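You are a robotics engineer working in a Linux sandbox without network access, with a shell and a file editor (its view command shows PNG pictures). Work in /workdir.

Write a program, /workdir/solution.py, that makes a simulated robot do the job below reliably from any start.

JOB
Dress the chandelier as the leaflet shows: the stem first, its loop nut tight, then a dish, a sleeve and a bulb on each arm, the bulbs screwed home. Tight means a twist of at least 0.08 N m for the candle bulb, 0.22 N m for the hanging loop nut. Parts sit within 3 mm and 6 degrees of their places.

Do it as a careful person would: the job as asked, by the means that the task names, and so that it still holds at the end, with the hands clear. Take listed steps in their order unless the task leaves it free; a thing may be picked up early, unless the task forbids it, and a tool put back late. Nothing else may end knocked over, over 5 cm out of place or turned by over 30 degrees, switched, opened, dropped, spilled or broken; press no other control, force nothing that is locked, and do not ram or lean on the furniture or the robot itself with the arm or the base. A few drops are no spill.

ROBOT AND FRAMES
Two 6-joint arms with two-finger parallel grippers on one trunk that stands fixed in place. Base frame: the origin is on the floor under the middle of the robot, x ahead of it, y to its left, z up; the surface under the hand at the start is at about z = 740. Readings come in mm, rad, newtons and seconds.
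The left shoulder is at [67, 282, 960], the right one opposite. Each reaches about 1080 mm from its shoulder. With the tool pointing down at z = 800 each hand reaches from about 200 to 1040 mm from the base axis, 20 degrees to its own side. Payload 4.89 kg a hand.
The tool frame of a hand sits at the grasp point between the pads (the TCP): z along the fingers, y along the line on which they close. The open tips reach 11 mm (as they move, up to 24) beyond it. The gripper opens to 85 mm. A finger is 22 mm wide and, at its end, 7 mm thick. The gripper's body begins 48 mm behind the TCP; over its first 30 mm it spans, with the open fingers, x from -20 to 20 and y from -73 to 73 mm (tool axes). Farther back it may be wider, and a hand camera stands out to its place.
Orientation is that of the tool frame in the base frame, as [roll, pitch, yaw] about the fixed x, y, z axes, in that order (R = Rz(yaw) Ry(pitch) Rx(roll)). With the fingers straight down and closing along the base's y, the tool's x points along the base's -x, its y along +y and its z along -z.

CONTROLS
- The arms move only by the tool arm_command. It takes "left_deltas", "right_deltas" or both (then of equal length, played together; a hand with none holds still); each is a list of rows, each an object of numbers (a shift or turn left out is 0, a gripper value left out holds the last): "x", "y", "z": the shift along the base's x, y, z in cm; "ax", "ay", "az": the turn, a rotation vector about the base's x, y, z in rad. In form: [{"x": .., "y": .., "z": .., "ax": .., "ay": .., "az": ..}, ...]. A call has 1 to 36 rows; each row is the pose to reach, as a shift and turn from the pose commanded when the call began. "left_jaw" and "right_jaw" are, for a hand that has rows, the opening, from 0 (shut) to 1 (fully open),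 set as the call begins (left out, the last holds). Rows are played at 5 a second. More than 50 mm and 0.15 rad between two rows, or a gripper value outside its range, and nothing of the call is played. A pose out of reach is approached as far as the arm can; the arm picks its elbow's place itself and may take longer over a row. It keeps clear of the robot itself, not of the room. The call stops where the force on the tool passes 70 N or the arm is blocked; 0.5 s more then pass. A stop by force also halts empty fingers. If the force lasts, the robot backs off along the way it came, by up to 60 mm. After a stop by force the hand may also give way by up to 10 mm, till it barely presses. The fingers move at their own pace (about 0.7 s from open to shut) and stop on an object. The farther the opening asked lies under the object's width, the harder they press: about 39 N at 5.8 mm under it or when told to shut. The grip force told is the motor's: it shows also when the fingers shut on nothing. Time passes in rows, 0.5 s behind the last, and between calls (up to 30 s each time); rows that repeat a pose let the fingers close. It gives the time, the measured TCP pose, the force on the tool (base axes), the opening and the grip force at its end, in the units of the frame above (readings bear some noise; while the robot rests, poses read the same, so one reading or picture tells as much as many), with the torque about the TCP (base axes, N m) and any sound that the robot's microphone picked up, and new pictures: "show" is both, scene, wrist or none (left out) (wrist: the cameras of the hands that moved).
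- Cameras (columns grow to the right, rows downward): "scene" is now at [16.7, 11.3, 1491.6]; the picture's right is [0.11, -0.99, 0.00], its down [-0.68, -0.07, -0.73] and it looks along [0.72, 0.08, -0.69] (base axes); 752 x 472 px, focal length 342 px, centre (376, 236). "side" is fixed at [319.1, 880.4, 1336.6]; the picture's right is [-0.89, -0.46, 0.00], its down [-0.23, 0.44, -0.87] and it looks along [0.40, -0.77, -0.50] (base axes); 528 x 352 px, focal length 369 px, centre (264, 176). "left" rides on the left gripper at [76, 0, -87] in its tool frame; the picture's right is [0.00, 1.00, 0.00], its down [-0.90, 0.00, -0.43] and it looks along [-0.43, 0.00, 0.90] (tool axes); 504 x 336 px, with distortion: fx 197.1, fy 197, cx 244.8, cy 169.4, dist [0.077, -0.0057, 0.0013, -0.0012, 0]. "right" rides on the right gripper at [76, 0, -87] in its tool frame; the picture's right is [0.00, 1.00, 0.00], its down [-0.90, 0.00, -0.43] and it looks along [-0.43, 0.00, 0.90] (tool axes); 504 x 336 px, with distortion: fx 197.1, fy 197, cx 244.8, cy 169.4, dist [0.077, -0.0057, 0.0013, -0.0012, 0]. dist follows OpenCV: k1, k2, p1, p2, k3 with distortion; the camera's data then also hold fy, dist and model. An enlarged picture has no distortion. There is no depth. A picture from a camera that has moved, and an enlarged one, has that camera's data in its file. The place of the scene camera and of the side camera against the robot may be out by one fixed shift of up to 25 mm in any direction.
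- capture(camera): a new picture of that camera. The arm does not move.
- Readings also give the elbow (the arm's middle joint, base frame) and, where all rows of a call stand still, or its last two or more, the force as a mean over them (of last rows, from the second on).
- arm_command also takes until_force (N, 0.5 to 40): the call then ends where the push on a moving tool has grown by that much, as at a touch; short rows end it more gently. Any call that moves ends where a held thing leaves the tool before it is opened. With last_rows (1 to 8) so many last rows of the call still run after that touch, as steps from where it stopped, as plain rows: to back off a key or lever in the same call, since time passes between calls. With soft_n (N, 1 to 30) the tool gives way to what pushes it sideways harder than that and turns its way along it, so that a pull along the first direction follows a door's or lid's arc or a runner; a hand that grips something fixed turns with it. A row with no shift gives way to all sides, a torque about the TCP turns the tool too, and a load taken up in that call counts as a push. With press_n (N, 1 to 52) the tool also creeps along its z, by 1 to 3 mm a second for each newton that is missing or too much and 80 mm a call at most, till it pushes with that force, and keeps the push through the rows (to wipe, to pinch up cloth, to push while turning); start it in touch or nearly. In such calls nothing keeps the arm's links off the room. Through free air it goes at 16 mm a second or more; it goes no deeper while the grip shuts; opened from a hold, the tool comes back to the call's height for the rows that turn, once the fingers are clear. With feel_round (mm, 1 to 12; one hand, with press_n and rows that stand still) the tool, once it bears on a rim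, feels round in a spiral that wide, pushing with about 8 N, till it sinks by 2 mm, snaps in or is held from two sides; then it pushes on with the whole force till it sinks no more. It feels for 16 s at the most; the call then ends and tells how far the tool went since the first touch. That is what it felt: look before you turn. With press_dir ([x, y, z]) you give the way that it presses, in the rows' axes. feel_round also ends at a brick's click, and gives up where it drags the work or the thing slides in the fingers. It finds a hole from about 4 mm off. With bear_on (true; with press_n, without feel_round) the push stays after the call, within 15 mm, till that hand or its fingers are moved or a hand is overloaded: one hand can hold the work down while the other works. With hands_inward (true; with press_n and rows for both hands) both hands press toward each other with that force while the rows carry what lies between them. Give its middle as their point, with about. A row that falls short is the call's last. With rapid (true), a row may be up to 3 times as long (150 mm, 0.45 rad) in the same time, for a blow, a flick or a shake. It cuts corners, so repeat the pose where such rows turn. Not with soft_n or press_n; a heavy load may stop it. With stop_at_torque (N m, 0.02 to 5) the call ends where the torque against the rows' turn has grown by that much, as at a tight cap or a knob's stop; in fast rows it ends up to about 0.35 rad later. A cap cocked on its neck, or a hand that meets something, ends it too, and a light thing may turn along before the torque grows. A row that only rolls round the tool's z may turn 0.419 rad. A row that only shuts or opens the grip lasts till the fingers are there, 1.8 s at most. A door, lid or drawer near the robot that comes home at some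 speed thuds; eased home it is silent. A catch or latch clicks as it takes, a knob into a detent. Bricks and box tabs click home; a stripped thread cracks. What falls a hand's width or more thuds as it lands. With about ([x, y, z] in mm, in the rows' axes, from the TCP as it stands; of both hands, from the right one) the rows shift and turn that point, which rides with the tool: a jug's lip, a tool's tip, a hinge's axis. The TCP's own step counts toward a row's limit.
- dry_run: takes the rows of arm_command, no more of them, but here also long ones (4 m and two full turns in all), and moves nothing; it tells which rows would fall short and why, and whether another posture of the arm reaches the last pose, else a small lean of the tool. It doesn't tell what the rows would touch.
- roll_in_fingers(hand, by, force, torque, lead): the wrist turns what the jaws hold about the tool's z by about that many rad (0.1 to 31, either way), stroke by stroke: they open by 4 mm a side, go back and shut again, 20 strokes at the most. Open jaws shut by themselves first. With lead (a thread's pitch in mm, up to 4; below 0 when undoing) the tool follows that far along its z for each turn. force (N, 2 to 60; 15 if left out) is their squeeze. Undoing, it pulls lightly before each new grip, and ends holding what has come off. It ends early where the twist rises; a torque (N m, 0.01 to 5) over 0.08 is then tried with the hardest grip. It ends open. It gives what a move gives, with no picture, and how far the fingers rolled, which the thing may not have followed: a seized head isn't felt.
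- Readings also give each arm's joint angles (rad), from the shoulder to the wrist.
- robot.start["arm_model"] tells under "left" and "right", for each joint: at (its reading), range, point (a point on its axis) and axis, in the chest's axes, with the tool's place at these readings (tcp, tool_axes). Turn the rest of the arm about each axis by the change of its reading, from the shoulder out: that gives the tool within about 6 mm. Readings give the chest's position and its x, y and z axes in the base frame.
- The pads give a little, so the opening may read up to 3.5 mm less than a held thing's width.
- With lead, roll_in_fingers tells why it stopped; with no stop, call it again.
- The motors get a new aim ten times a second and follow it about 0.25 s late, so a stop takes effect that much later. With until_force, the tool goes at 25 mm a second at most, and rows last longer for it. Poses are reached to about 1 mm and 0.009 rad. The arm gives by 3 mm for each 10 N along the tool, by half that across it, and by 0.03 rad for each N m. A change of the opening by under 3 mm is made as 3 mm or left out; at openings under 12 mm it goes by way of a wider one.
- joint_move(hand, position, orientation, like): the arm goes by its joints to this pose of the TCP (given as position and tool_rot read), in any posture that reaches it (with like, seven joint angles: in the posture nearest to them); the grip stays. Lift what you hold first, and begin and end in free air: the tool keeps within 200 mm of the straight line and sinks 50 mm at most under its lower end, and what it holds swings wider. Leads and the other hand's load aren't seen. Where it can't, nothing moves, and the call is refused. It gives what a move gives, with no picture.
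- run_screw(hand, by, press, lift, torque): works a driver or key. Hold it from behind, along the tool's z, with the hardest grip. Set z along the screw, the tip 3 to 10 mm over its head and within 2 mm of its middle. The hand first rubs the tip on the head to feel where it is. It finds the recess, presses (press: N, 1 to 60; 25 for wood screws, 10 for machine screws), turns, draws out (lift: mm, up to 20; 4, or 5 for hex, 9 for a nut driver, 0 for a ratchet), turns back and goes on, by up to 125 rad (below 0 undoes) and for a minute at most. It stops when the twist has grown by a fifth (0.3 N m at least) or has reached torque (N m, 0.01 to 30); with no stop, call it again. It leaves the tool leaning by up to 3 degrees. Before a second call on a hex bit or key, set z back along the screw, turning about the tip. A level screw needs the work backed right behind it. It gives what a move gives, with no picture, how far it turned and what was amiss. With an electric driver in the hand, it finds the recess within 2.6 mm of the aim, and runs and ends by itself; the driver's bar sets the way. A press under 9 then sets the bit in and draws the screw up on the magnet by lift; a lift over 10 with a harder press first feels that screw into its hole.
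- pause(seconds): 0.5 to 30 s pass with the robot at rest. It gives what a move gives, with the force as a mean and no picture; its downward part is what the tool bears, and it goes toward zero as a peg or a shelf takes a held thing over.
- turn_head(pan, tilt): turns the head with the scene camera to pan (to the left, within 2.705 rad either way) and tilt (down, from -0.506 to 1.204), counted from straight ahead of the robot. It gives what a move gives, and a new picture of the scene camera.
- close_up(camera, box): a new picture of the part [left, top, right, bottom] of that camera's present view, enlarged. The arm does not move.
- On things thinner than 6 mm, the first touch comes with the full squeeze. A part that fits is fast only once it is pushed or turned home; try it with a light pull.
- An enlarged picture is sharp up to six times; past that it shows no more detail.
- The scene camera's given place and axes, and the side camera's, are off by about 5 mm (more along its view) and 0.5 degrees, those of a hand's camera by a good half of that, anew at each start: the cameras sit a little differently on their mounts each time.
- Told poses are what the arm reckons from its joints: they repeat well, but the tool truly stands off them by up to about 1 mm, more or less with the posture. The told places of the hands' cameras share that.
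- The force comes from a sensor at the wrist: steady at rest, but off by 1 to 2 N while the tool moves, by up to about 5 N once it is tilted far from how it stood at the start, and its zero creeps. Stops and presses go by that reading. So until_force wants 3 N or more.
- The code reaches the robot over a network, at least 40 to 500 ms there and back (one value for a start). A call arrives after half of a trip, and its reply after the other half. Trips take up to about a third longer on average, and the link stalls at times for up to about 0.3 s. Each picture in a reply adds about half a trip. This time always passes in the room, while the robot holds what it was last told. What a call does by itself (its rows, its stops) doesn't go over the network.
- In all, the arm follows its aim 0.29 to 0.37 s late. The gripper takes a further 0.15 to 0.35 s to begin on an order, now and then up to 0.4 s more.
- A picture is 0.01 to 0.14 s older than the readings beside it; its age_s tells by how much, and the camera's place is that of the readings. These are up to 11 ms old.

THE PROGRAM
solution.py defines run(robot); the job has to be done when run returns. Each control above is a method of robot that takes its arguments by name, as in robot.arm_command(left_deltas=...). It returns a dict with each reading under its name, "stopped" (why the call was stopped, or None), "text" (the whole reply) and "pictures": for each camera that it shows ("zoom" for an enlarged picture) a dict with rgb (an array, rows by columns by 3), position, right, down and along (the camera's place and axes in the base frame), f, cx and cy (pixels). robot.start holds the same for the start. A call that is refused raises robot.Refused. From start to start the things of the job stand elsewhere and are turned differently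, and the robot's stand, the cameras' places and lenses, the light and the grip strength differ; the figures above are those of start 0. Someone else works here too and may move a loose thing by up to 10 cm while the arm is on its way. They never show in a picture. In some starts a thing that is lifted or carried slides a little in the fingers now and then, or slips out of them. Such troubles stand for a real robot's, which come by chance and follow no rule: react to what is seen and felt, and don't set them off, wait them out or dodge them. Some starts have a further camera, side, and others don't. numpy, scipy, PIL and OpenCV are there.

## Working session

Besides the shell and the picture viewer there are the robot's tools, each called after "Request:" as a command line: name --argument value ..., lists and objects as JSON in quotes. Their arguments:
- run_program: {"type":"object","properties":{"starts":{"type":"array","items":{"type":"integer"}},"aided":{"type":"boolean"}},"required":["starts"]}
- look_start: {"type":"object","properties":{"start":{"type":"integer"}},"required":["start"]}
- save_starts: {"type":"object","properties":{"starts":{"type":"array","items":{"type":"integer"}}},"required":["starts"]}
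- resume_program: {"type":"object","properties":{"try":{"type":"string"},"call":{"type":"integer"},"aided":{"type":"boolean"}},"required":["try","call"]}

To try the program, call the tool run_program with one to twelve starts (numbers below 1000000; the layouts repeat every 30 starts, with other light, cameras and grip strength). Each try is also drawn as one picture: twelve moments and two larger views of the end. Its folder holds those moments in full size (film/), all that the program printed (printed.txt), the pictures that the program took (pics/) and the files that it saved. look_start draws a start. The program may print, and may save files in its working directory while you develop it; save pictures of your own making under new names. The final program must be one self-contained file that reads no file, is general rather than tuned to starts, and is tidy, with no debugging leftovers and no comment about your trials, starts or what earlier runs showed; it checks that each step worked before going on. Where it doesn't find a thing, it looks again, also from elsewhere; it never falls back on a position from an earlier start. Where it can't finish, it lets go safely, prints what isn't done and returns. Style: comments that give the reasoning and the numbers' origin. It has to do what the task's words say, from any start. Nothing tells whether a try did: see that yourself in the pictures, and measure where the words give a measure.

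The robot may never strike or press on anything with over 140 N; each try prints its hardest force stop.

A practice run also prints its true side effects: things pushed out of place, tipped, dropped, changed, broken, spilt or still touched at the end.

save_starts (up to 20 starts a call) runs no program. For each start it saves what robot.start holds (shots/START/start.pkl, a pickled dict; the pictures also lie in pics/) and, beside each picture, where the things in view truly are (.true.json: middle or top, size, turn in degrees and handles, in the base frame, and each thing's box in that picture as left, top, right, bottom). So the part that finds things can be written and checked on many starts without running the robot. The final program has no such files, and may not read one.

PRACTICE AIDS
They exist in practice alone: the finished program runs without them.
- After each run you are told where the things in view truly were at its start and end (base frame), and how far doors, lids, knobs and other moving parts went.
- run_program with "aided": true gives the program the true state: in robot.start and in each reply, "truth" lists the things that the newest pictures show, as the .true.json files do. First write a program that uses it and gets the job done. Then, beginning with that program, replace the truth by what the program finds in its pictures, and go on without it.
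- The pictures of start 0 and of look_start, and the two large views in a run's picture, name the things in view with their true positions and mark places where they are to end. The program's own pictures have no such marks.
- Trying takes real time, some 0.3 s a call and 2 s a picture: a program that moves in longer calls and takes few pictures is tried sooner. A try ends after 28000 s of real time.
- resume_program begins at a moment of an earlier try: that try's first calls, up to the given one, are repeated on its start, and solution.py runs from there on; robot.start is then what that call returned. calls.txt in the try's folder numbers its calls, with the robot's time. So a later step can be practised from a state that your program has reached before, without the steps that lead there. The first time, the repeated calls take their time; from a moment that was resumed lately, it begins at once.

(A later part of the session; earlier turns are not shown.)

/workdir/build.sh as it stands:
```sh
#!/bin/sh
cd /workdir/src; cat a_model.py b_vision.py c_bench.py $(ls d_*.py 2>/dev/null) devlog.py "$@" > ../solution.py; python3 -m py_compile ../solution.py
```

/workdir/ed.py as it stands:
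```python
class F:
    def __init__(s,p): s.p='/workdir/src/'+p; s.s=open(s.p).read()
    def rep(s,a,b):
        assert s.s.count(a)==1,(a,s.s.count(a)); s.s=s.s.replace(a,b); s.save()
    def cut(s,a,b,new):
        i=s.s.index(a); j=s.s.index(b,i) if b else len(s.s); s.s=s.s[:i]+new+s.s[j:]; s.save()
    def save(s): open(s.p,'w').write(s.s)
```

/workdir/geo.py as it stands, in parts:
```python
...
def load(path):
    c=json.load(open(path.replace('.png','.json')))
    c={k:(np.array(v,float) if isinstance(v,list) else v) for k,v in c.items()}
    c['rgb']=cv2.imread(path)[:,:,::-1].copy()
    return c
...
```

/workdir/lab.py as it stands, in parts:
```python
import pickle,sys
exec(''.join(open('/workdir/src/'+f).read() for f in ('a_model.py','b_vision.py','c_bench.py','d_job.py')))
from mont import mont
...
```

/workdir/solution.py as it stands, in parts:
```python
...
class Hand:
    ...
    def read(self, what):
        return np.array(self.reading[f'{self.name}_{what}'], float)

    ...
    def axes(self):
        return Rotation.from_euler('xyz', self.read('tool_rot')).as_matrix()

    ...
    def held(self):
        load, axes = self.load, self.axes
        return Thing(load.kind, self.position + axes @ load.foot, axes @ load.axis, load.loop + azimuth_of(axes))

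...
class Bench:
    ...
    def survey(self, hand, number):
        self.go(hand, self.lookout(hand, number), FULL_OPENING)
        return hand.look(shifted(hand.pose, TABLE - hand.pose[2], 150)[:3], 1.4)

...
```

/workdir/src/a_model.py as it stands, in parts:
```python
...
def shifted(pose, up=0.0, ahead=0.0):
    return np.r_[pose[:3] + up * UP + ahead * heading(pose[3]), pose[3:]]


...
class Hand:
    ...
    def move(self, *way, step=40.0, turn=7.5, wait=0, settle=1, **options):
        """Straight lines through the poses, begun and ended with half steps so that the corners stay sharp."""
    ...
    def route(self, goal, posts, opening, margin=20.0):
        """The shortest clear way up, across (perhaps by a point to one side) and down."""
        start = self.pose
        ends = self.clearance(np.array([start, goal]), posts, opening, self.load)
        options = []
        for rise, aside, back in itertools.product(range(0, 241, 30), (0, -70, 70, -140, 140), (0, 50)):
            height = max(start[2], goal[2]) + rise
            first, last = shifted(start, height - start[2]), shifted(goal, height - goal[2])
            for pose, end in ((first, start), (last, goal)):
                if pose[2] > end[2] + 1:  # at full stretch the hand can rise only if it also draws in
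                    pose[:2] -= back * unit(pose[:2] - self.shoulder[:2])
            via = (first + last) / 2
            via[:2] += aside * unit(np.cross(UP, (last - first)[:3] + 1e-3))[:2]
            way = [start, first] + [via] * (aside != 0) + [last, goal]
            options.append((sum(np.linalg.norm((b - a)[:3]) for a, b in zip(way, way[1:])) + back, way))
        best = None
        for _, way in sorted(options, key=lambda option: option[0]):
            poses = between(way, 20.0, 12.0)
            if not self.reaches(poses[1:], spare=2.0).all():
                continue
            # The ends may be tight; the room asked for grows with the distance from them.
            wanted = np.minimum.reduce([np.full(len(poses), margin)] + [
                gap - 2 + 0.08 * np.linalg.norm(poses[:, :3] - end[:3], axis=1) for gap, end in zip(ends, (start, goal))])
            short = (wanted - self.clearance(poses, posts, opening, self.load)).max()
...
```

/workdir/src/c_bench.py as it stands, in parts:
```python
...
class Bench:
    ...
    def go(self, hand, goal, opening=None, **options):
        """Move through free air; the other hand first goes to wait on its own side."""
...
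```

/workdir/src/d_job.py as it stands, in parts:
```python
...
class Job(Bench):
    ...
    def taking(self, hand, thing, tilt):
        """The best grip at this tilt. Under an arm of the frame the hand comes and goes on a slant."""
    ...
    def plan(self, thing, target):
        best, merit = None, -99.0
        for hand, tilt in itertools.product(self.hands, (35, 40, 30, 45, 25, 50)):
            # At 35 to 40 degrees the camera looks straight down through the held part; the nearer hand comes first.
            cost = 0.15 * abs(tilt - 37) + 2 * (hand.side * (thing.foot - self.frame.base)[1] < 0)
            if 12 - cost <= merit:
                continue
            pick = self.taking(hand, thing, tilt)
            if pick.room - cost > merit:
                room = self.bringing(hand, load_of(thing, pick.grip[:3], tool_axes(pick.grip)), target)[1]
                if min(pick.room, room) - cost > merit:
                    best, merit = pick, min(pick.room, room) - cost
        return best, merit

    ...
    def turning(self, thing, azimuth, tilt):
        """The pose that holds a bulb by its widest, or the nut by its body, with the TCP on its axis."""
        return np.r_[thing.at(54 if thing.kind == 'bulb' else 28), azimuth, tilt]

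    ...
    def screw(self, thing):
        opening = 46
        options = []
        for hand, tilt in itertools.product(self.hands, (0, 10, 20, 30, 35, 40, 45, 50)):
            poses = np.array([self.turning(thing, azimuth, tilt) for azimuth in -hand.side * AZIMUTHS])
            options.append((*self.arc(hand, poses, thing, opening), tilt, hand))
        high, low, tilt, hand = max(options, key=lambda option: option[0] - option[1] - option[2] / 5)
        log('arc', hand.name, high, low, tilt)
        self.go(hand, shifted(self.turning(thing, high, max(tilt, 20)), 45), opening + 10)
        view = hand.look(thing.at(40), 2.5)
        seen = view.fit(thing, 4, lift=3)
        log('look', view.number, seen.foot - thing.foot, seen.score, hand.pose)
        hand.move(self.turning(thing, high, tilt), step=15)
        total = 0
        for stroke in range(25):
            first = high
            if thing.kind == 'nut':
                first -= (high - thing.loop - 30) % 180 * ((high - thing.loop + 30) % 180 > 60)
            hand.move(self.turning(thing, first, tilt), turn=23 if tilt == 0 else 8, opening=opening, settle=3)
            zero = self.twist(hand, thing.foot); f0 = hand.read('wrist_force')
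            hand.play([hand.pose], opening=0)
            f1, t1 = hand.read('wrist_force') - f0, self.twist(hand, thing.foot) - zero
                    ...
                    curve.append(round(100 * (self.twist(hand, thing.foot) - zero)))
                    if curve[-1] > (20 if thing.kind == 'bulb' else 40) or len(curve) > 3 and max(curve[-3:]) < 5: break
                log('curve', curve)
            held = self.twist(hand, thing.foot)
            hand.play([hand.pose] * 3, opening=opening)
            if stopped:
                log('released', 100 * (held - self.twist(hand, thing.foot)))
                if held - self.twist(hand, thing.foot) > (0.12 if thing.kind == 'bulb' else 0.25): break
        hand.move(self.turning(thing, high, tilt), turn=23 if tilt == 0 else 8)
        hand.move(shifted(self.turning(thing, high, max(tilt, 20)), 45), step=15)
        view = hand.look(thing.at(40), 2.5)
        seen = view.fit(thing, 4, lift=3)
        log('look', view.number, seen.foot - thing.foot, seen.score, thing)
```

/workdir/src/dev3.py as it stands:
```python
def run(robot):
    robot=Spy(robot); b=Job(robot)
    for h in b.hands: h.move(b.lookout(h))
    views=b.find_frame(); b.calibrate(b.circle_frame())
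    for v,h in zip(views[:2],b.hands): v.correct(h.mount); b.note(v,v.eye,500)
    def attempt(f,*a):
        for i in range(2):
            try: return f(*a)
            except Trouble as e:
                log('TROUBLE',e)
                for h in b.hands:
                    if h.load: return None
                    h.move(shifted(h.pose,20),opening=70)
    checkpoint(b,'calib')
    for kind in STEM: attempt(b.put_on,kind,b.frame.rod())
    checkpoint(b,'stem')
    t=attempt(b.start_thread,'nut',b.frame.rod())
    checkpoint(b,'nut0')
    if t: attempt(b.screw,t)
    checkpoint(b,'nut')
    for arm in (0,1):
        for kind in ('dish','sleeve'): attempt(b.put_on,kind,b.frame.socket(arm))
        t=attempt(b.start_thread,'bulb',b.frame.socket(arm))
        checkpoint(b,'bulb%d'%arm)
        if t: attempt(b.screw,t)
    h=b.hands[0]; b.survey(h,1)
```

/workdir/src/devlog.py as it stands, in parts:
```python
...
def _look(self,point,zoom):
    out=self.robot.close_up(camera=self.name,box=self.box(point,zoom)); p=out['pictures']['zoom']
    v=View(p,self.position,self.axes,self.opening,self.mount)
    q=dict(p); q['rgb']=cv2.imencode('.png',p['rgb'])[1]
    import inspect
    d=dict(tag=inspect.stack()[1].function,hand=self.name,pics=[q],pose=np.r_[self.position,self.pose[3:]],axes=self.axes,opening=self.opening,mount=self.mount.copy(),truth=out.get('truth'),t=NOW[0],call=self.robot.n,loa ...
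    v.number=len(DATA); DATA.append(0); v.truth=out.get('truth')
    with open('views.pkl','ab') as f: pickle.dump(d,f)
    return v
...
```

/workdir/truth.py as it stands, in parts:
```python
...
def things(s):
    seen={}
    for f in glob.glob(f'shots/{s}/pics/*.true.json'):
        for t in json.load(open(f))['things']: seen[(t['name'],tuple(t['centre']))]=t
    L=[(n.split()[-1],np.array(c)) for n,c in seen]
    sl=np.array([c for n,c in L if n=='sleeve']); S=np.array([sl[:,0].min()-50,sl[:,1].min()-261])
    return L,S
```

```bash
cd /workdir; cat truth.py; sed -i 's/load=self.load)/load=_td(self.load))/' src/devlog.py; cat > mock.py <<'E'
"""Kinematic smoke test of solution.py: python3 mock.py [-v] starts..."""
import sys,pickle,time,os,traceback,numpy as np
from scipy.spatial.transform import Rotation as Rot
from truth import things
os.makedirs('/tmp/mock',exist_ok=True)
verbose='-v' in sys.argv
def one(s):
    G={'__name__':'sol'}; import types; m=types.ModuleType('sol'); sys.modules['sol']=m; G=m.__dict__
    exec(compile(open('/workdir/solution.py').read(),'solution.py','exec'),G)
    Thing=G['Thing']; L,S=things(s); base=np.r_[S,740.]
    world=[Thing(k,np.r_[c[:2],740+G['RACK_FOOT'].get(k,0)]) for k,c in L if k!='bulb']+[Thing('bulb',base+[x,y,3.5]) for x,y in((50,-261),(50,-325),(50,-389),(110,-293),(110,-357))]
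    rng=np.random.default_rng(s)
    for _ in range(999):
        p=base+[rng.uniform(-200,-20),rng.uniform(-450,-150),0]
        if all(np.linalg.norm((p-t.foot)[:2])>85 for t in world): break
    world.append(Thing('nut',p,loop=rng.uniform(0,180)))
    class R:
        class Refused(Exception): pass
        def __init__(r):
            r.start=pickle.load(open(f'/workdir/shots/{s}/start.pkl','rb')); r.s={k:v for k,v in r.start.items() if k!='pictures'}; r.held={}; r.calls=0; r.pics=0; r.turn={}
        def arm_command(r,**k):
            r.calls+=1; r.s=dict(r.s); r.s['stopped']=None; r.s['text']=''; r.s['t']+=.7
            for h in('left','right'):
                rows=k.get(h+'_deltas')
                if not rows: continue
                assert 1<=len(rows)<=36
                p=np.array(r.s[h+'_position'],float); A=Rot.from_euler('xyz',r.s[h+'_tool_rot']); r.s['t']+=.2*len(rows)
                if h+'_jaw' in k:
                    w=85*k[h+'_jaw']; near=[t for t in world if np.linalg.norm((t.foot-p)[:2])<20 and -5<p[2]-t.foot[2]<62]
                    near.sort(key=lambda t:abs(p[2]-t.foot[2]-G['GRIP_HEIGHT'][t.kind]-8))
                    if near and w<2*G['RADIUS'][near[0].kind]-1: w=2*G['RADIUS'][near[0].kind]; r.held[h]=near[0]
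                    else: r.held.pop(h,None); r.s[h+'_ft_torque']=[0,0,0]
                    r.s[h+'_gripper_width']=w
                lp,la=np.zeros(3),Rot.identity(); t=r.held.get(h)
                for row in rows:
                    d=10*np.array([row.get(c,0) for c in 'xyz']); a=Rot.from_rotvec([row.get(c,0) for c in('ax','ay','az')])
                    rv=(a*la.inv()).as_rotvec(); n=np.linalg.norm(rv); roll=n>0 and abs(rv@(a*A).as_matrix()[:,2])/n>.9999
                    assert np.linalg.norm(d-lp)<=50*(3 if k.get('rapid') else 1) and n<=(.45 if k.get('rapid') else .419 if roll else .15),(d-lp,n)
                    if t:
                        foot=p+d+(a*la.inv()).apply(t.foot-p-lp); seat=740+G['SEAT'][t.kind]
                        on=min(np.linalg.norm((foot-base)[:2]),abs(np.linalg.norm((foot-base)[:2])-125))<3
                        floor=seat+({'nut':9,'bulb':7.5}.get(t.kind,0) if not r.turn.get(id(t)) else 0)
                        if on and 'until_force' in k and foot[2]<floor-1 and foot[2]>floor-30: r.s['stopped']='touch'; break
                        if on and t.kind in('nut','bulb') and seat-2<foot[2]<seat+12:
                            r.turn[id(t)]=r.turn.get(id(t),0)-np.degrees(rv[2])
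                            if r.turn[id(t)]>(2000 if t.kind=='nut' else 1030):
                                r.s[h+'_ft_torque']=[0,0,.5]
                                if 'stop_at_torque' in k: r.s['stopped']='torque'
                        t.foot=foot; t.axis=(a*la.inv()).apply(t.axis); t.loop+=np.degrees(rv[2])
                    lp,la=d,a
                    if r.s['stopped']: break
                r.s[h+'_position']=list(p+lp); r.s[h+'_tool_rot']=list((la*A).as_euler('xyz'))
            return r.s
        def pause(r,seconds): r.s=dict(r.s); r.s['t']+=seconds; return r.s
    robot=R()
    class V:
        number=0
        def __init__(v,hand): v.eye=hand.position+hand.axes@G['CAMERA']; robot.pics+=1; v.held=robot.held.get(hand.name)
        def correct(v,m): pass
        def hide(v,b): pass
        def turn_loop(v,n,*a): return n
        def match(v,t,*a): return np.array([[.8 if t.kind in('socket','ball') or any(o.kind==t.kind and np.linalg.norm(o.foot-t.foot)<12 for o in world) else 0],[1.]])
        def fit(v,t,*a,**k): return G['replace'](t,score=.8,foot=t.foot.copy())
        def search(v,t,reach,step,*a):
            return [G['replace'](o,score=.8,foot=o.foot.copy()) for o in world if o.kind==t.kind and np.abs(o.foot-t.foot)[:2].max()<reach and abs(o.foot[2]-t.foot[2])<5]
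    G['Hand'].look=lambda self,p,z: V(self)
    B=G['Bench']
    def ff(self):
        views=[self.survey(h,0) for h in self.hands]+[self.survey(self.hands[0],1)]; self.frame=G['Frame'](base.copy(),0.); return views
    B.find_frame=ff; B.calibrate=lambda self,views: None
    G['checkpoint']=lambda *a: None
    lines=[]; old=G.get('log')
    if not verbose: G['log']=lambda *a: (print(s,*map(G['fmt'],a)) if a[0] in('TROUBLE','SHORT','arc') and (a[0]!='arc' or '-a' in sys.argv) else None)
    t0=time.process_time()
    try: G['run'](robot)
    except Exception: traceback.print_exc()
    print(s,'sim %.0f s, cpu %.0f s, calls %d, pics %d, on frame %d'%(robot.s['t'],time.process_time()-t0,robot.calls,robot.pics,sum(t.foot[2]>810 for t in world)))
for s in sys.argv[1:]:
    if s[0]!='-': one(int(s))
E
./build.sh dev3.py; python3 mock.py -v 1 | cut -c1-170 | grep -v stroke | tail -40
```

```text
import json,glob,numpy as np
def things(s):
    seen={}
    for f in glob.glob(f'shots/{s}/pics/*.true.json'):
        for t in json.load(open(f))['things']: seen[(t['name'],tuple(t['centre']))]=t
    L=[(n.split()[-1],np.array(c)) for n,c in seen]
    sl=np.array([c for n,c in L if n=='sleeve']); S=np.array([sl[:,0].min()-50,sl[:,1].min()-261])
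    return L,S
158 arc left -35.00 -330.00 0
166 look 0 [0. 0. 0.] 0.80 [ 840.    30.  1019.3  -35.    20. ]
271 curve [50]
273 released 50.00
277 look 0 [0. 0. 0.] 0.80 nut[840.  30. 940.] s0.00 loop-1874
277 plan dish[706. 264. 740.] s0.80 left [-20.  35.] [0. 0.] 11.70
286 shut 0 dish[706. 264. 740.] s0.80 [0. 0. 0.] w 56.20 0.1 [0. 0. 0.]
292 beside 0 az -65.00 13.36 held [0. 0. 0.] [-0.  0.] 0.80 target [0. 0.] 0.80 w 56.20
298 down 64.86 of 67.30 [0. 0.] [0. 0. 0.] w 56.20 touch
301 after 0 [0. 0. 0.] 0.80 [ 8. 10.]
301 plan sleeve[890. 419. 748.] s0.80 left [-15.  35.] [0. 0.] 11.70
310 shut 0 sleeve[890. 419. 748.] s0.80 [0. 0. 0.] w 28.00 0.1 [0. 0. 0.]
315 beside 0 az -45.00 12.27 held [0. 0. 0.] [ 0. -0.] 0.80 target [0. 0.] 0.80 w 28.00
321 down 60.83 of 63.30 [0. 0.] [0. 0. 0.] w 28.00 touch
324 after 0 [0. 0. 0.] 0.80 [ 8. 10.]
324 plan bulb[ 890.  -359.   743.5] s0.80 right [90. 40.] [0. 0.] 8.74
338 shut 0 bulb[ 890.  -359.   743.5] s0.80 [0. 0. 0.] w 34.00 0.0 [0. 0. 0.]
344 beside 0 az 55.00 21.38 held [0. 0. 0.] [0. 0.] 0.80 target [0. 0.] 0.80 w 34.00
348 down 12.00 [0. 0.] [0. 0. 0.] 
349 pressed 13.50 [0. 0. 0.] [0. 0. 0.]
351 first 70.00 35.00 [965.   30.  922.6  35.   40. ] 13.66 [0. 0. 0.] [0. 0. 0.] None
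354 after 0 [0. 0. 0.] 0.80 bulb[965.   30.  870.6] s0.00
354 arc left -35.00 -85.00 50
363 look 0 [0. 0. 0.] 0.80 [965.   30.  969.6 -35.   50. ]
567 look 0 [0. 0. 0.] 0.80 bulb[965.   30.  869.5] s0.00
567 plan dish[708. 383. 740.] s0.80 left [-5. 35.] [0. 0.] 11.70
577 shut 0 dish[708. 383. 740.] s0.80 [0. 0. 0.] w 56.20 0.1 [0. 0. 0.]
582 beside 0 az -35.00 24.60 held [0. 0. 0.] [ 0. -0.] 0.80 target [0. 0.] 0.80 w 56.20
588 down 64.86 of 67.30 [0. 0.] [0. 0. 0.] w 56.20 touch
591 after 0 [0. 0. 0.] 0.80 [ 8. 10.]
591 plan sleeve[890. 355. 748.] s0.80 left [-15.  35.] [0. 0.] 11.70
599 shut 0 sleeve[890. 355. 748.] s0.80 [0. 0. 0.] w 28.00 0.1 [0. 0. 0.]
604 beside 0 az -35.00 17.90 held [0. 0. 0.] [ 0. -0.] 0.80 target [0. 0.] 0.80 w 28.00
610 down 60.83 of 63.30 [0. 0.] [0. 0. 0.] w 28.00 touch
613 after 0 [0. 0. 0.] 0.80 [ 8. 10.]
613 plan bulb[ 890.  -231.   743.5] s0.80 right [275.  35.] [0. 0.] 8.45
616 TROUBLE no clear way for the right hand
618 plan bulb[ 890.  -231.   743.5] s0.80 right [275.  35.] [0. 0.] 8.45
620 TROUBLE no clear way for the right hand
1 sim 626 s, cpu 6 s, calls 270, pics 44, on frame 10
```

```bash
cd /workdir; cat > e1.py <<'E'
from ed import F
a=F('a_model.py')
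a.rep("""            way = [start, first] + [via] * (aside != 0) + [last, goal]
            options.append((sum(np.linalg.norm((b - a)[:3]) for a, b in zip(way, way[1:])) + back, way))
""","""            # Far out, a leaning hand cannot turn round; near the shoulder it can.
            near = [np.r_[600, self.side * (300 + aside), height, end[3], 10] for end in (start, goal)]
            for middle in ([via] * (aside != 0), near):
                way = [start, first, *middle, last, goal]
                options.append((sum(np.linalg.norm((b - a)[:3]) for a, b in zip(way, way[1:])) + back, way))
""")
a.rep('''"""The shortest clear way up, across (perhaps by a point to one side) and down."""''','''"""The shortest clear way up, across (perhaps by a detour) and down."""''')
d=F('d_job.py')
d.rep("""            pick = self.taking(hand, thing, tilt)
            if pick.room - cost > merit:
""","""            pick = self.taking(hand, thing, tilt)
            if pick.grip is not None:
                cost += 2 * (abs(pick.grip[3]) > 150)  # the hand would have to turn round and back
            if pick.room - cost > merit:
""")
E
python3 e1.py; ./build.sh dev3.py; python3 mock.py -a 1 3 0 25 | cut -c1-170
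```

```text
1 arc left -35.00 -330.00 0
1 arc left -35.00 -85.00 50
1 arc left -25.00 -330.00 0
1 sim 977 s, cpu 7 s, calls 379, pics 49, on frame 11
3 arc left -35.00 -330.00 0
3 arc left -35.00 -85.00 50
3 arc left -25.00 -330.00 0
3 sim 979 s, cpu 8 s, calls 380, pics 49, on frame 11
0 arc left -30.00 -330.00 0
0 arc left -30.00 -100.00 35
0 arc left -20.00 -330.00 10
0 sim 958 s, cpu 8 s, calls 358, pics 49, on frame 11
25 arc right 330.00 35.00 0
25 arc right 95.00 35.00 40
25 TROUBLE no clear way for the right hand
25 arc right 95.00 35.00 40
25 TROUBLE no clear way for the right hand
25 arc left -30.00 -330.00 0
25 sim 808 s, cpu 9 s, calls 285, pics 47, on frame 11
```

```bash
cd /workdir; cat > e1.py <<'E'
from ed import F
d=F('d_job.py')
d.rep("""        self.go(hand, shifted(self.turning(thing, high, max(tilt, 20)), 45), opening + 10)
""","""        rest = min(high, low, key=abs)
        self.go(hand, shifted(self.turning(thing, rest, max(tilt, 20)), 45), opening + 10)
""")
d.rep("""        hand.move(self.turning(thing, high, tilt), step=15)
        total""","""        hand.move(self.turning(thing, rest, tilt), step=15)
        total""")
d.rep("""        hand.move(self.turning(thing, high, tilt), turn=23 if tilt == 0 else 8)
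        hand.move(shifted(self.turning(thing, high, max(tilt, 20)), 45), step=15)
""","""        hand.move(self.turning(thing, rest, tilt), turn=23 if tilt == 0 else 8)
        hand.move(shifted(self.turning(thing, rest, max(tilt, 20)), 45), step=15)
""")
E
python3 e1.py; ./build.sh dev3.py; python3 mock.py 25 | cut -c1-170
```

```text
25 sim 1001 s, cpu 7 s, calls 382, pics 49, on frame 11
```

Request:
run_program --starts '[1,3,0,25]' --aided true

```text
start 1: the program ran to its end; ended at 1132 s after 583 calls; force stops 0; side effects: none; picture: runs/014_start1/film.png
truly, at the start (base frame, mm): blue drip dish middle [845.0, 181.0, 748.0], turned -102.0 degrees; candle sleeve middle [890.0, 419.0, 778.0], turned -90.0 degrees; blue drip dish middle [706.0, 264.0, 748.0], turned -108.0 degrees; candle sleeve middle [890.0, 355.0, 778.0], turned -90.0 degrees; blue drip dish middle [708.0, 383.0, 748.0], turned -117.0 degrees; candle sleeve middle [890.0, 291.0, 778.0], turned -90.0 degrees; blue drip dish middle [787.0, 277.0, 748.0], turned -86.0 degrees; candle sleeve middle [950.0, 387.0, 778.0], turned -90.0 degrees; blue drip dish middle [794.0, 407.0, 748.0], turned -103.0 degrees; candle sleeve middle [950.0, 323.0, 778.0], turned -90.0 degrees; brass collar middle [702.0, -156.0, 747.0], turned -73.0 degrees; blue pottery vase middle [730.0, -267.0, 767.0], turned -103.0 degrees; white china bead middle [821.0, -241.0, 757.0], turned -89.0 degrees; brass crown middle [810.0, -127.0, 748.0], turned -56.0 degrees; candle bulb middle [890.0, -231.0, 791.0], turned -90.0 degrees; candle bulb middle [890.0, -295.0, 791.0], turned -90.0 degrees
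truly, at the end (base frame, mm): blue drip dish middle [845.0, 181.0, 748.0], turned -102.0 degrees; candle sleeve middle [890.0, 419.0, 778.0], turned -90.0 degrees; blue drip dish middle [965.0, 30.0, 828.0], turned -153.0 degrees; candle sleeve middle [890.0, 355.0, 778.0], turned -90.0 degrees; blue drip dish middle [879.0, 148.0, 828.0], turned -147.0 degrees; candle sleeve middle [890.0, 291.0, 778.0], turned -90.0 degrees; blue drip dish middle [787.0, 277.0, 748.0], turned -86.0 degrees; candle sleeve middle [950.0, 387.0, 778.0], turned -90.0 degrees; blue drip dish middle [794.0, 407.0, 748.0], turned -103.0 degrees; candle sleeve middle [950.0, 323.0, 778.0], turned -90.0 degrees; brass collar middle [840.0, 29.0, 827.0], turned -30.0 degrees; blue pottery vase middle [839.0, 29.0, 862.0], turned -60.0 degrees; white china bead middle [840.0, 30.0, 907.0], turned -60.0 degrees; brass crown middle [840.0, 29.0, 932.0], turned -38.0 degrees; candle bulb middle [965.0, 30.0, 916.0], turned 39.0 degrees; candle bulb middle [890.0, -295.0, 791.0], turned -90.0 degrees
8.9 -359.2  743.8] s0.80, bulb[ 947.4 -327.5  743.8] s0.78, bulb[ 889.4 -296.2  743.7] s0.78, dish[794.1 406.8 740. ] s0.77, bulb[ 949.1 -265.2  743.7] s0.77, sleeve[950.  322.8 747.3] s0.72, dish[844.7 181.3 739.9] s0.70, sleeve[889.7 418.6 747.6] s0.57, sleeve[949.9 386.7 747.6] s0.35]
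1003 plan sleeve[889.7 418.6 747.6] s0.57 left [-5. 35.] [0. 0.] 11.70
1005 not there 53 [dish[786.2 276.8 739.9] s0.86, bulb[ 888.9 -359.2  743.8] s0.80, bulb[ 947.4 -327.5  743.8] s0.78, bulb[ 889.4 -296.2  743.7] s0.78, dish[794.1 406.8 740. ] s0.77, bulb[ 949.1 -265.2  743.7] s0.77, sleeve[889.9 290.6 747.7] s0.71, dish[844.7 181.3 739.9] s0.70, sleeve[950.2 386.6 747.4] s0.66, sleeve[950.1 322.5 747.6] s0.65, sleeve[889.7 418.6 747.6] s0.34]
1005 plan sleeve[889.9 290.6 747.7] s0.71 left [-15.  35.] [0. 0.] 11.70
1008 not there 54 [dish[786.2 276.8 739.9] s0.86, bulb[ 888.9 -359.2  743.8] s0.80, bulb[ 947.4 -327.5  743.8] s0.78, bulb[ 889.4 -296.2  743.7] s0.78, dish[794.1 406.8 740. ] s0.77, bulb[ 949.1 -265.2  743.7] s0.77, sleeve[950.1 322.9 747.4] s0.73, dish[844.8 181.3 739.9] s0.70, sleeve[950.  386.9 747.7] s0.59, sleeve[889.9 290.6 747.7] s0.43]
1008 TROUBLE the sleeve was not where it had been seen
1011 plan bulb[ 888.9 -359.2  743.8] s0.80 right [90. 40.] [0. 0.] 9.03
1027 shut 55 bulb[ 889.1 -359.   743.5] s0.80 [ 0.5 -0.3 -0.5] w 33.30 23.7 [-0.3  0.6 -0.4]
1034 beside 56 az 45.00 14.03 held [ 0.8 -0.8  0.2] [ 0.4 -0. ] 0.84 target [0.5 0. ] 0.60 w 33.30
1039 down 6.69 [ 0.6 -0.1] [-0.1  0.1  0.4] ose now lies on the row's line, as far along as the tool got
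1040 pressed 6.69 [2.8 1.  1.5] [  4. -10.  -7.]
1042 first 45.00 45.00 [878.5 148.6 928.4  45.   40. ] 6.69 [2.7 1.3 1.3] [  2. -13.  -9.] None
1045 after 57 [ 0.8 -0.1  1.2] 0.93 bulb[878.1 148.5 877.6] s0.00
1045 CK bulb1 549
1045 arc left -25.00 -330.00 0
1054 look 58 [ 1.  -0.2  0.6] 0.91 [878.1 148.5 976.5 -25.   20. ]
1066 stroke 0 w 32.00 [ 1.   0.8 -0.1] 1.99 az -25.00 -330.06 305 z 875.24 [-0.3 -0.1  0.3] 0.99 
1082 stroke 1 w 32.70 [0.1 0.4 0.2] 0.98 az -25.00 -329.96 610 z 872.87 [-0.6  0.9  0.3] -3.01 
1100 stroke 2 w 33.30 [-0.2  0.6  0.1] -1.00 az -25.00 -329.95 915 z 870.49 [-0.3  0.3  0.3] -0.01 
1111 stroke 3 w 32.00 [0.5 0.4 0.1] 1.00 az -25.00 -174.29 1064 z 869.50 [0.7 0.2 0.8] -9.01 stopped in row 15 (left hand): the torque grew by the amount asked; th
1122 curve [7, 9, 12, 13, 14, 14, 15, 11, 38]
1124 released 36.97
1129 look 59 [ 1.1 -0.2  0.5] 0.89 bulb[878.1 148.5 869.5] s0.00

start 3: the program ran to its end; ended at 959 s after 451 calls; force stops 0; side effects: none; picture: runs/014_start3/film.png
truly, at the start (base frame, mm): blue drip dish middle [712.0, 220.0, 748.0], turned -90.0 degrees; candle sleeve middle [890.0, 419.0, 778.0], turned -90.0 degrees; blue drip dish middle [689.0, 321.0, 748.0], turned -107.0 degrees; candle sleeve middle [890.0, 355.0, 778.0], turned -90.0 degrees; blue drip dish middle [693.0, 405.0, 748.0], turned -80.0 degrees; candle sleeve middle [890.0, 291.0, 778.0], turned -90.0 degrees; blue drip dish middle [811.0, 235.0, 748.0], turned -101.0 degrees; candle sleeve middle [950.0, 387.0, 778.0], turned -90.0 degrees; blue drip dish middle [780.0, 372.0, 748.0], turned -64.0 degrees; candle sleeve middle [950.0, 323.0, 778.0], turned -90.0 degrees; brass collar middle [801.0, -168.0, 747.0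], turned -88.0 degrees; blue pottery vase middle [686.0, -273.0, 767.0], turned -112.0 degrees; white china bead middle [774.0, -254.0, 757.0], turned -88.0 degrees; brass crown middle [729.0, -90.0, 748.0], turned -64.0 degrees; candle bulb middle [890.0, -231.0, 791.0], turned -90.0 degrees; candle bulb middle [890.0, -295.0, 791.0], turned -90.0 degrees
truly, at the end (base frame, mm): blue drip dish middle [712.0, 220.0, 748.0], turned -90.0 degrees; candle sleeve middle [890.0, 419.0, 778.0], turned -90.0 degrees; blue drip dish middle [965.0, 30.0, 828.0], turned -132.0 degrees; candle sleeve middle [890.0, 355.0, 778.0], turned -90.0 degrees; blue drip dish middle [879.0, 149.0, 828.0], turned -110.0 degrees; candle sleeve middle [890.0, 291.0, 778.0], turned -90.0 degrees; blue drip dish middle [811.0, 235.0, 748.0], turned -101.0 degrees; candle sleeve middle [950.0, 387.0, 778.0], turned -90.0 degrees; blue drip dish middle [780.0, 372.0, 748.0], turned -64.0 degrees; candle sleeve middle [950.0, 323.0, 778.0], turned -90.0 degrees; brass collar middle [840.0, 30.0, 827.0], turned -52.0 degrees; blue pottery vase middle [840.0, 29.0, 862.0], turned -67.0 degrees; white china bead middle [840.0, 30.0, 907.0], turned -59.0 degrees; brass crown middle [840.0, 30.0, 932.0], turned -55.0 degrees; candle bulb middle [890.0, -231.0, 791.0], turned -90.0 degrees; candle bulb middle [879.0, 149.0, 916.0], turned -61.0 degrees
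87, dish[780.9 372.1 739.8] s0.84, dish[713.1 220.7 739.4] s0.81, bulb[ 948.1 -326.   743.8] s0.80, bulb[ 889.7 -229.2  743.8] s0.77, bulb[ 950.1 -263.1  744.1] s0.76, dish[811.1 235.1 739.8] s0.68, sleeve[950.6 387.  747.3] s0.65, sleeve[890.5 290.8 747.6] s0.63, sleeve[950.6 322.9 747.5] s0.63, sleeve[890.2 419.2 747.7] s0.28]
825 plan sleeve[890.5 290.8 747.6] s0.63 left [-15.  35.] [0. 0.] 11.70
827 not there 51 [bulb[ 890.1 -294.3  743.9] s0.87, dish[780.9 372.1 739.8] s0.84, dish[713.1 220.7 739.4] s0.81, bulb[ 948.1 -326.   743.8] s0.80, bulb[ 889.7 -229.2  743.8] s0.77, bulb[ 950.1 -263.1  744.1] s0.76, sleeve[950.6 323.4 747.2] s0.69, dish[811.1 235.1 739.8] s0.68, sleeve[950.4 387.4 747.5] s0.56, sleeve[890.5 290.8 747.6] s0.38]
827 plan sleeve[950.4 387.4 747.5] s0.56 left [-15.  35.] [0. 0.] 11.70
829 not there 52 [bulb[ 890.1 -294.3  743.9] s0.87, dish[780.9 372.1 739.8] s0.84, dish[713.1 220.7 739.4] s0.81, bulb[ 948.1 -326.   743.8] s0.80, bulb[ 889.7 -229.2  743.8] s0.77, bulb[ 950.1 -263.1  744.1] s0.76, sleeve[950.6 323.4 747.2] s0.69, dish[811.1 235.1 739.8] s0.68, sleeve[889.9 419.1 747.8] s0.46, sleeve[950.4 387.4 747.5] s0.33]
829 TROUBLE the sleeve was not where it had been seen
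832 plan bulb[ 890.1 -294.3  743.9] s0.87 right [15. 45.] [0. 0.] 9.38
847 shut 53 bulb[ 889.6 -294.1  743.5] s1.00 [0.1 0.  0.5] w 32.40 33.7 [-1.3 -0.3  3.6]
854 beside 54 az 45.00 13.12 held [ 0.6  1.7 -0.5] [ 0.1 -0.2] 0.82 target [0.2 0.4] 0.61 w 32.80
859 down 7.81 [-0.   0.5] [-1.5  0.6  0.6] ose now lies on the row's line, as far along as the tool got
861 pressed 7.81 [-1.3  3.2  1.9] [  4. -20. -18.]
862 first 45.00 45.00 [878.4 148.5 929.1  45.   45.1] 7.81 [-1.3  3.2  2. ] [  3. -19. -18.] None
865 after 55 [0.  0.1 1.8] 0.99 bulb[878.6 149.3 876.5] s0.00
865 CK bulb1 416
865 arc left -25.00 -330.00 0
874 look 56 [ 0.8 -0.7  1.6] 0.80 [878.6 149.3 975.5 -25.   20. ]
892 stroke 0 w 32.80 [-1.5 -2.4  0.6] -3.01 az -25.00 -330.05 305 z 874.13 [ 1.  -3.9  2.1] -1.72 
908 stroke 1 w 32.80 [-0.3 -3.1  0.2] 0.16 az -25.00 -329.94 610 z 871.75 [ 0.1 -3.1  0.1] 2.17 
923 stroke 2 w 32.40 [-1.  -2.4  1.4] 0.98 az -25.00 -329.93 915 z 869.50 [ 0.5 -3.4  2.8] 2.18 
935 stroke 3 w 33.20 [-1.8 -2.9  0.5] -0.97 az -25.00 -174.01 1064 z 869.50 [ 0.1 -1.1 -0.1] -6.00 stopped in row 15 (left hand): the torque grew by the amount asked; th
949 curve [7, 8, 10, 13, 8, 13, 0, 15, 20, 38]
951 released 39.11
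956 look 57 [ 1.1 -0.5  0.3] 0.77 bulb[878.6 149.3 869.5] s0.00

start 0: the program ran to its end; ended at 1161 s after 525 calls; force stops 0; side effects: none; picture: runs/014_start0/film.png
truly, at the start (base frame, mm): blue drip dish middle [787.0, 199.0, 748.0], turned -70.0 degrees; candle sleeve middle [840.0, 469.0, 778.0], turned -90.0 degrees; blue drip dish middle [668.0, 270.0, 748.0], turned -115.0 degrees; candle sleeve middle [840.0, 405.0, 778.0], turned -90.0 degrees; blue drip dish middle [653.0, 506.0, 748.0], turned -92.0 degrees; candle sleeve middle [840.0, 341.0, 778.0], turned -90.0 degrees; blue drip dish middle [760.0, 322.0, 748.0], turned -67.0 degrees; candle sleeve middle [900.0, 437.0, 778.0], turned -90.0 degrees; blue drip dish middle [658.0, 367.0, 748.0], turned -92.0 degrees; candle sleeve middle [900.0, 373.0, 778.0], turned -90.0 degrees; brass collar middle [660.0, -113.0, 747.0], turned -93.0 degrees; blue pottery vase middle [676.0, -215.0, 767.0], turned -77.0 degrees; white china bead middle [687.0, -356.0, 757.0], turned -99.0 degrees; brass crown middle [761.0, -126.0, 748.0], turned -90.0 degrees; candle bulb middle [840.0, -181.0, 791.0], turned -90.0 degrees; candle bulb middle [840.0, -245.0, 791.0], turned -90.0 degrees
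truly, at the end (base frame, mm): blue drip dish middle [787.0, 199.0, 748.0], turned -70.0 degrees; candle sleeve middle [840.0, 469.0, 778.0], turned -90.0 degrees; blue drip dish middle [668.0, 270.0, 748.0], turned -115.0 degrees; candle sleeve middle [840.0, 405.0, 778.0], turned -90.0 degrees; blue drip dish middle [915.0, 80.0, 828.0], turned -157.0 degrees; candle sleeve middle [840.0, 341.0, 778.0], turned -90.0 degrees; blue drip dish middle [760.0, 322.0, 748.0], turned -67.0 degrees; candle sleeve middle [900.0, 437.0, 778.0], turned -90.0 degrees; blue drip dish middle [829.0, 199.0, 828.0], turned -122.0 degrees; candle sleeve middle [900.0, 373.0, 778.0], turned -90.0 degrees; brass collar middle [790.0, 80.0, 827.0], turned -75.0 degrees; blue pottery vase middle [791.0, 80.0, 862.0], turned -38.0 degrees; white china bead middle [790.0, 80.0, 907.0], turned -59.0 degrees; brass crown middle [790.0, 80.0, 932.0], turned -71.0 degrees; candle bulb middle [840.0, -181.0, 791.0], turned -90.0 degrees; candle bulb middle [829.0, 199.0, 916.0], turned -60.0 degrees
.  322.  739.8] s0.85, bulb[ 839.5 -180.1  743.9] s0.85, bulb[ 899.1 -214.1  743.9] s0.83, bulb[ 900.2 -276.4  743.7] s0.82, dish[668.1 270.4 739.8] s0.80, sleeve[900.  373.  747.2] s0.71, dish[786.8 197.7 739.8] s0.67, sleeve[839.7 469.  747.7] s0.42, sleeve[899.9 436.9 747.5] s0.32]
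980 plan sleeve[839.7 469.  747.7] s0.42 left [-5. 35.] [0. 0.] 11.70
982 not there 52 [bulb[ 840.3 -245.1  743.9] s0.91, dish[760.  322.  739.8] s0.85, bulb[ 839.5 -180.1  743.9] s0.85, bulb[ 899.1 -214.1  743.9] s0.83, bulb[ 900.2 -276.4  743.7] s0.82, dish[668.1 270.4 739.8] s0.80, dish[786.8 197.7 739.8] s0.67, sleeve[839.7 340.6 747.7] s0.64, sleeve[900.  436.7 747.4] s0.62, sleeve[899.9 372.7 747.7] s0.60, sleeve[839.7 469.  747.7] s0.25]
982 plan sleeve[839.7 340.6 747.7] s0.64 left [-10.  35.] [0. 0.] 11.70
985 not there 53 [bulb[ 840.3 -245.1  743.9] s0.91, dish[760.  322.  739.8] s0.85, bulb[ 839.5 -180.1  743.9] s0.85, bulb[ 899.1 -214.1  743.9] s0.83, bulb[ 900.2 -276.4  743.7] s0.82, dish[668.1 270.4 739.8] s0.80, sleeve[900.2 372.9 747.3] s0.72, dish[786.8 197.7 739.8] s0.67, sleeve[900.1 436.8 747.5] s0.54, sleeve[839.7 340.6 747.7] s0.39]
985 TROUBLE the sleeve was not where it had been seen
989 plan bulb[ 840.3 -245.1  743.9] s0.91 right [20. 35.] [0. 0.] 8.34
1005 shut 54 bulb[ 840.2 -244.4  743.5] s0.99 [ 0.4  0.1 -0.3] w 32.00 38.4 [-0.6  0.1  0.4]
1014 beside 55 az 50.00 8.77 held [0.2 0.6 0.9] [-0.2 -0.2] 0.75 target [-0.5  0.8] 0.63 w 32.00
1019 down 6.07 [0.2 0.1] [-0.4  0.5  0.4] ose now lies on the row's line, as far along as the tool got
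1021 pressed 6.07 [-0.4  0.6  2.3] [ 1. -9. -9.]
1022 first 50.00 50.00 [828.6 199.8 928.6  50.   34.8] 6.07 [-0.1  0.3  2.5] [ -3. -30.  -6.] None
1026 after 56 [-0.4  1.   0. ] 0.99 bulb[828.7 199.  878.2] s0.00
1026 CK bulb1 486
1026 arc left -20.00 -330.00 10
1036 look 57 [ 0.6 -0.4  0.3] 0.89 [828.8 199.  977.2 -20.   20. ]
1055 stroke 0 w 32.40 [-0.3 -1.6  0.6] -1.00 az -20.00 -330.02 310 z 875.82 [-2.1 -3.1 -0.6] -2.25 
1085 stroke 1 w 33.50 [-0.4 -2.4  2.4] -2.10 az -20.00 -330.11 620 z 873.40 [ 0.6 -4.6  2. ] 1.02 
1114 stroke 2 w 32.40 [-0.6 -2.5  0.9] -0.07 az -20.00 -329.96 930 z 870.99 [ 1.2 -4.6  2.2] 1.94 
1136 stroke 3 w 33.10 [-0.7 -2.6  0.5] 0.87 az -20.00 -156.03 1066 z 869.94 [-0.3 -1.   1.1] -8.98 stopped in row 24 (left hand): the torque grew by the amount asked; th
1148 curve [9, 14, 15, 16, 14, 16, 19, 105]
1150 released 101.01
1157 look 58 [ 0.6 -0.3  0.5] 0.85 bulb[828.7 199.  869.8] s0.00

start 25: the program ran to its end; ended at 834 s after 328 calls; force stops 0; side effects: none; picture: runs/014_start25/film.png
truly, at the start (base frame, mm): blue drip dish middle [724.0, 88.0, 748.0], turned -64.0 degrees; candle sleeve middle [840.0, 369.0, 778.0], turned -90.0 degrees; blue drip dish middle [645.0, 251.0, 748.0], turned -100.0 degrees; candle sleeve middle [840.0, 305.0, 778.0], turned -90.0 degrees; blue drip dish middle [720.0, 429.0, 748.0], turned -93.0 degrees; candle sleeve middle [840.0, 241.0, 778.0], turned -90.0 degrees; blue drip dish middle [755.0, 234.0, 748.0], turned -105.0 degrees; candle sleeve middle [900.0, 337.0, 778.0], turned -90.0 degrees; blue drip dish middle [749.0, 331.0, 748.0], turned -82.0 degrees; candle sleeve middle [900.0, 273.0, 778.0], turned -90.0 degrees; brass collar middle [698.0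, -166.0, 747.0], turned -60.0 degrees; blue pottery vase middle [677.0, -334.0, 767.0], turned -106.0 degrees; white china bead middle [624.0, -423.0, 757.0], turned -104.0 degrees; brass crown middle [827.0, -181.0, 748.0], turned -66.0 degrees; candle bulb middle [840.0, -281.0, 791.0], turned -90.0 degrees; candle bulb middle [840.0, -345.0, 791.0], turned -90.0 degrees
truly, at the end (base frame, mm): blue drip dish middle [724.0, 88.0, 748.0], turned -64.0 degrees; candle sleeve middle [840.0, 369.0, 778.0], turned -90.0 degrees; blue drip dish middle [915.0, -20.0, 828.0], turned -142.0 degrees; candle sleeve middle [840.0, 305.0, 778.0], turned -90.0 degrees; blue drip dish middle [829.0, 99.0, 828.0], turned -128.0 degrees; candle sleeve middle [840.0, 241.0, 778.0], turned -90.0 degrees; blue drip dish middle [755.0, 234.0, 748.0], turned -105.0 degrees; candle sleeve middle [900.0, 337.0, 778.0], turned -90.0 degrees; blue drip dish middle [749.0, 331.0, 748.0], turned -82.0 degrees; candle sleeve middle [900.0, 273.0, 778.0], turned -90.0 degrees; brass collar middle [790.0, -21.0, 827.0], turned -11.0 degrees; blue pottery vase middle [790.0, -21.0, 862.0], turned -56.0 degrees; white china bead middle [790.0, -20.0, 907.0], turned -59.0 degrees; brass crown middle [790.0, -20.0, 933.0], turned -54.0 degrees; candle bulb middle [915.0, -20.0, 916.0], turned 85.0 degrees; candle bulb middle [840.0, -345.0, 791.0], turned -90.0 degrees
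9.2  744.1] s0.85, dish[749.5 330.8 739.8] s0.77, dish[755.1 233.4 740. ] s0.71, sleeve[840.6 239.7 747.5] s0.66, sleeve[900.6 271.9 747.5] s0.65, dish[723.5  87.5 740.3] s0.65, sleeve[900.5 335.9 747.3] s0.64, nut[ 714.8 -399.2  740. ] s0.45 loop165, sleeve[839.5 368.  747.8] s0.32]
694 plan sleeve[840.6 239.7 747.5] s0.66 left [-20.  35.] [0. 0.] 11.70
697 not there 61 [bulb[ 839.1 -411.3  744. ] s0.87, bulb[ 898.7 -315.4  744.4] s0.87, bulb[ 840.2 -348.2  743.8] s0.87, bulb[ 899.  -379.2  744.1] s0.85, dish[749.5 330.8 739.8] s0.77, sleeve[900.1 272.3 747.3] s0.71, dish[755.1 233.4 740. ] s0.71, sleeve[899.8 336.3 747.6] s0.65, dish[723.5  87.5 740.3] s0.65, nut[ 714.8 -399.2  740. ] s0.45 loop165, sleeve[840.6 239.7 747.5] s0.40]
697 plan sleeve[899.8 336.3 747.6] s0.65 left [-15.  35.] [0. 0.] 11.70
700 not there 62 [bulb[ 839.1 -411.3  744. ] s0.87, bulb[ 898.7 -315.4  744.4] s0.87, bulb[ 840.2 -348.2  743.8] s0.87, bulb[ 899.  -379.2  744.1] s0.85, dish[749.5 330.8 739.8] s0.77, sleeve[900.1 272.3 747.3] s0.71, dish[755.1 233.4 740. ] s0.71, dish[723.5  87.5 740.3] s0.65, sleeve[839.6 367.6 747.9] s0.51, nut[ 714.8 -399.2  740. ] s0.45 loop165, sleeve[899.8 336.3 747.6] s0.39]
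700 TROUBLE the sleeve was not where it had been seen
704 plan bulb[ 839.1 -411.3  744. ] s0.87 right [90. 40.] [0. 0.] 9.25
721 shut 63 bulb[ 838.3 -410.9  743.5] s0.91 [0.2 0.2 0.6] w 33.50 20.7 [-0.6 -0.1  0.8]
729 beside 64 az 95.00 20.03 held [-2.   0.5 -0.2] [-0. -0.] 0.98 target [ 0.4 -0.7] 0.65 w 33.50
734 down 7.59 [-0.7  0.1] [-0.7  0.1  0.8] ose now lies on the row's line, as far along as the tool got
736 pressed 7.59 [-4.3 -0.8  2.3] [ 1.  6. -6.]
740 first 110.00 45.00 [828.9  95.7 928.8  45.1  40.1] 7.99 [0.6 3.3 0.9] [14. -7.  1.] None
743 after 65 [ 1.4 -0.3  1.1] 0.95 bulb[827.7  97.9 876.3] s0.00
743 CK bulb1 295
743 arc left -30.00 -330.00 0
753 look 66 [ 1.2 -0.6  1. ] 0.95 [827.8  97.8 975.3 -30.   20. ]
766 stroke 0 w 32.90 [0.3 1.2 3.3] 2.99 az -30.00 -330.05 300 z 874.00 [0.6 1.3 2.7] 4.03 
782 stroke 1 w 32.90 [1.  1.3 0.5] 0.02 az -30.00 -330.02 600 z 871.66 [ 3.2 -0.1  0.3] 1.87 
799 stroke 2 w 32.90 [1.5 2.4 0.8] 1.91 az -30.00 -329.85 900 z 869.50 [1. 1. 0.] 3.02 
810 stroke 3 w 32.90 [2.  2.1 1.4] 1.94 az -30.00 -144.27 1014 z 869.50 [0.7 0.6 0.5] -6.02 stopped in row 12 (left hand): the torque grew by the amount asked; th
823 curve [10, 10, 13, 13, 14, 14, 16, 27]
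825 released 26.08
830 look 67 [ 1.2 -0.4  0.3] 0.92 bulb[827.7  97.9 869.5] s0.00
```

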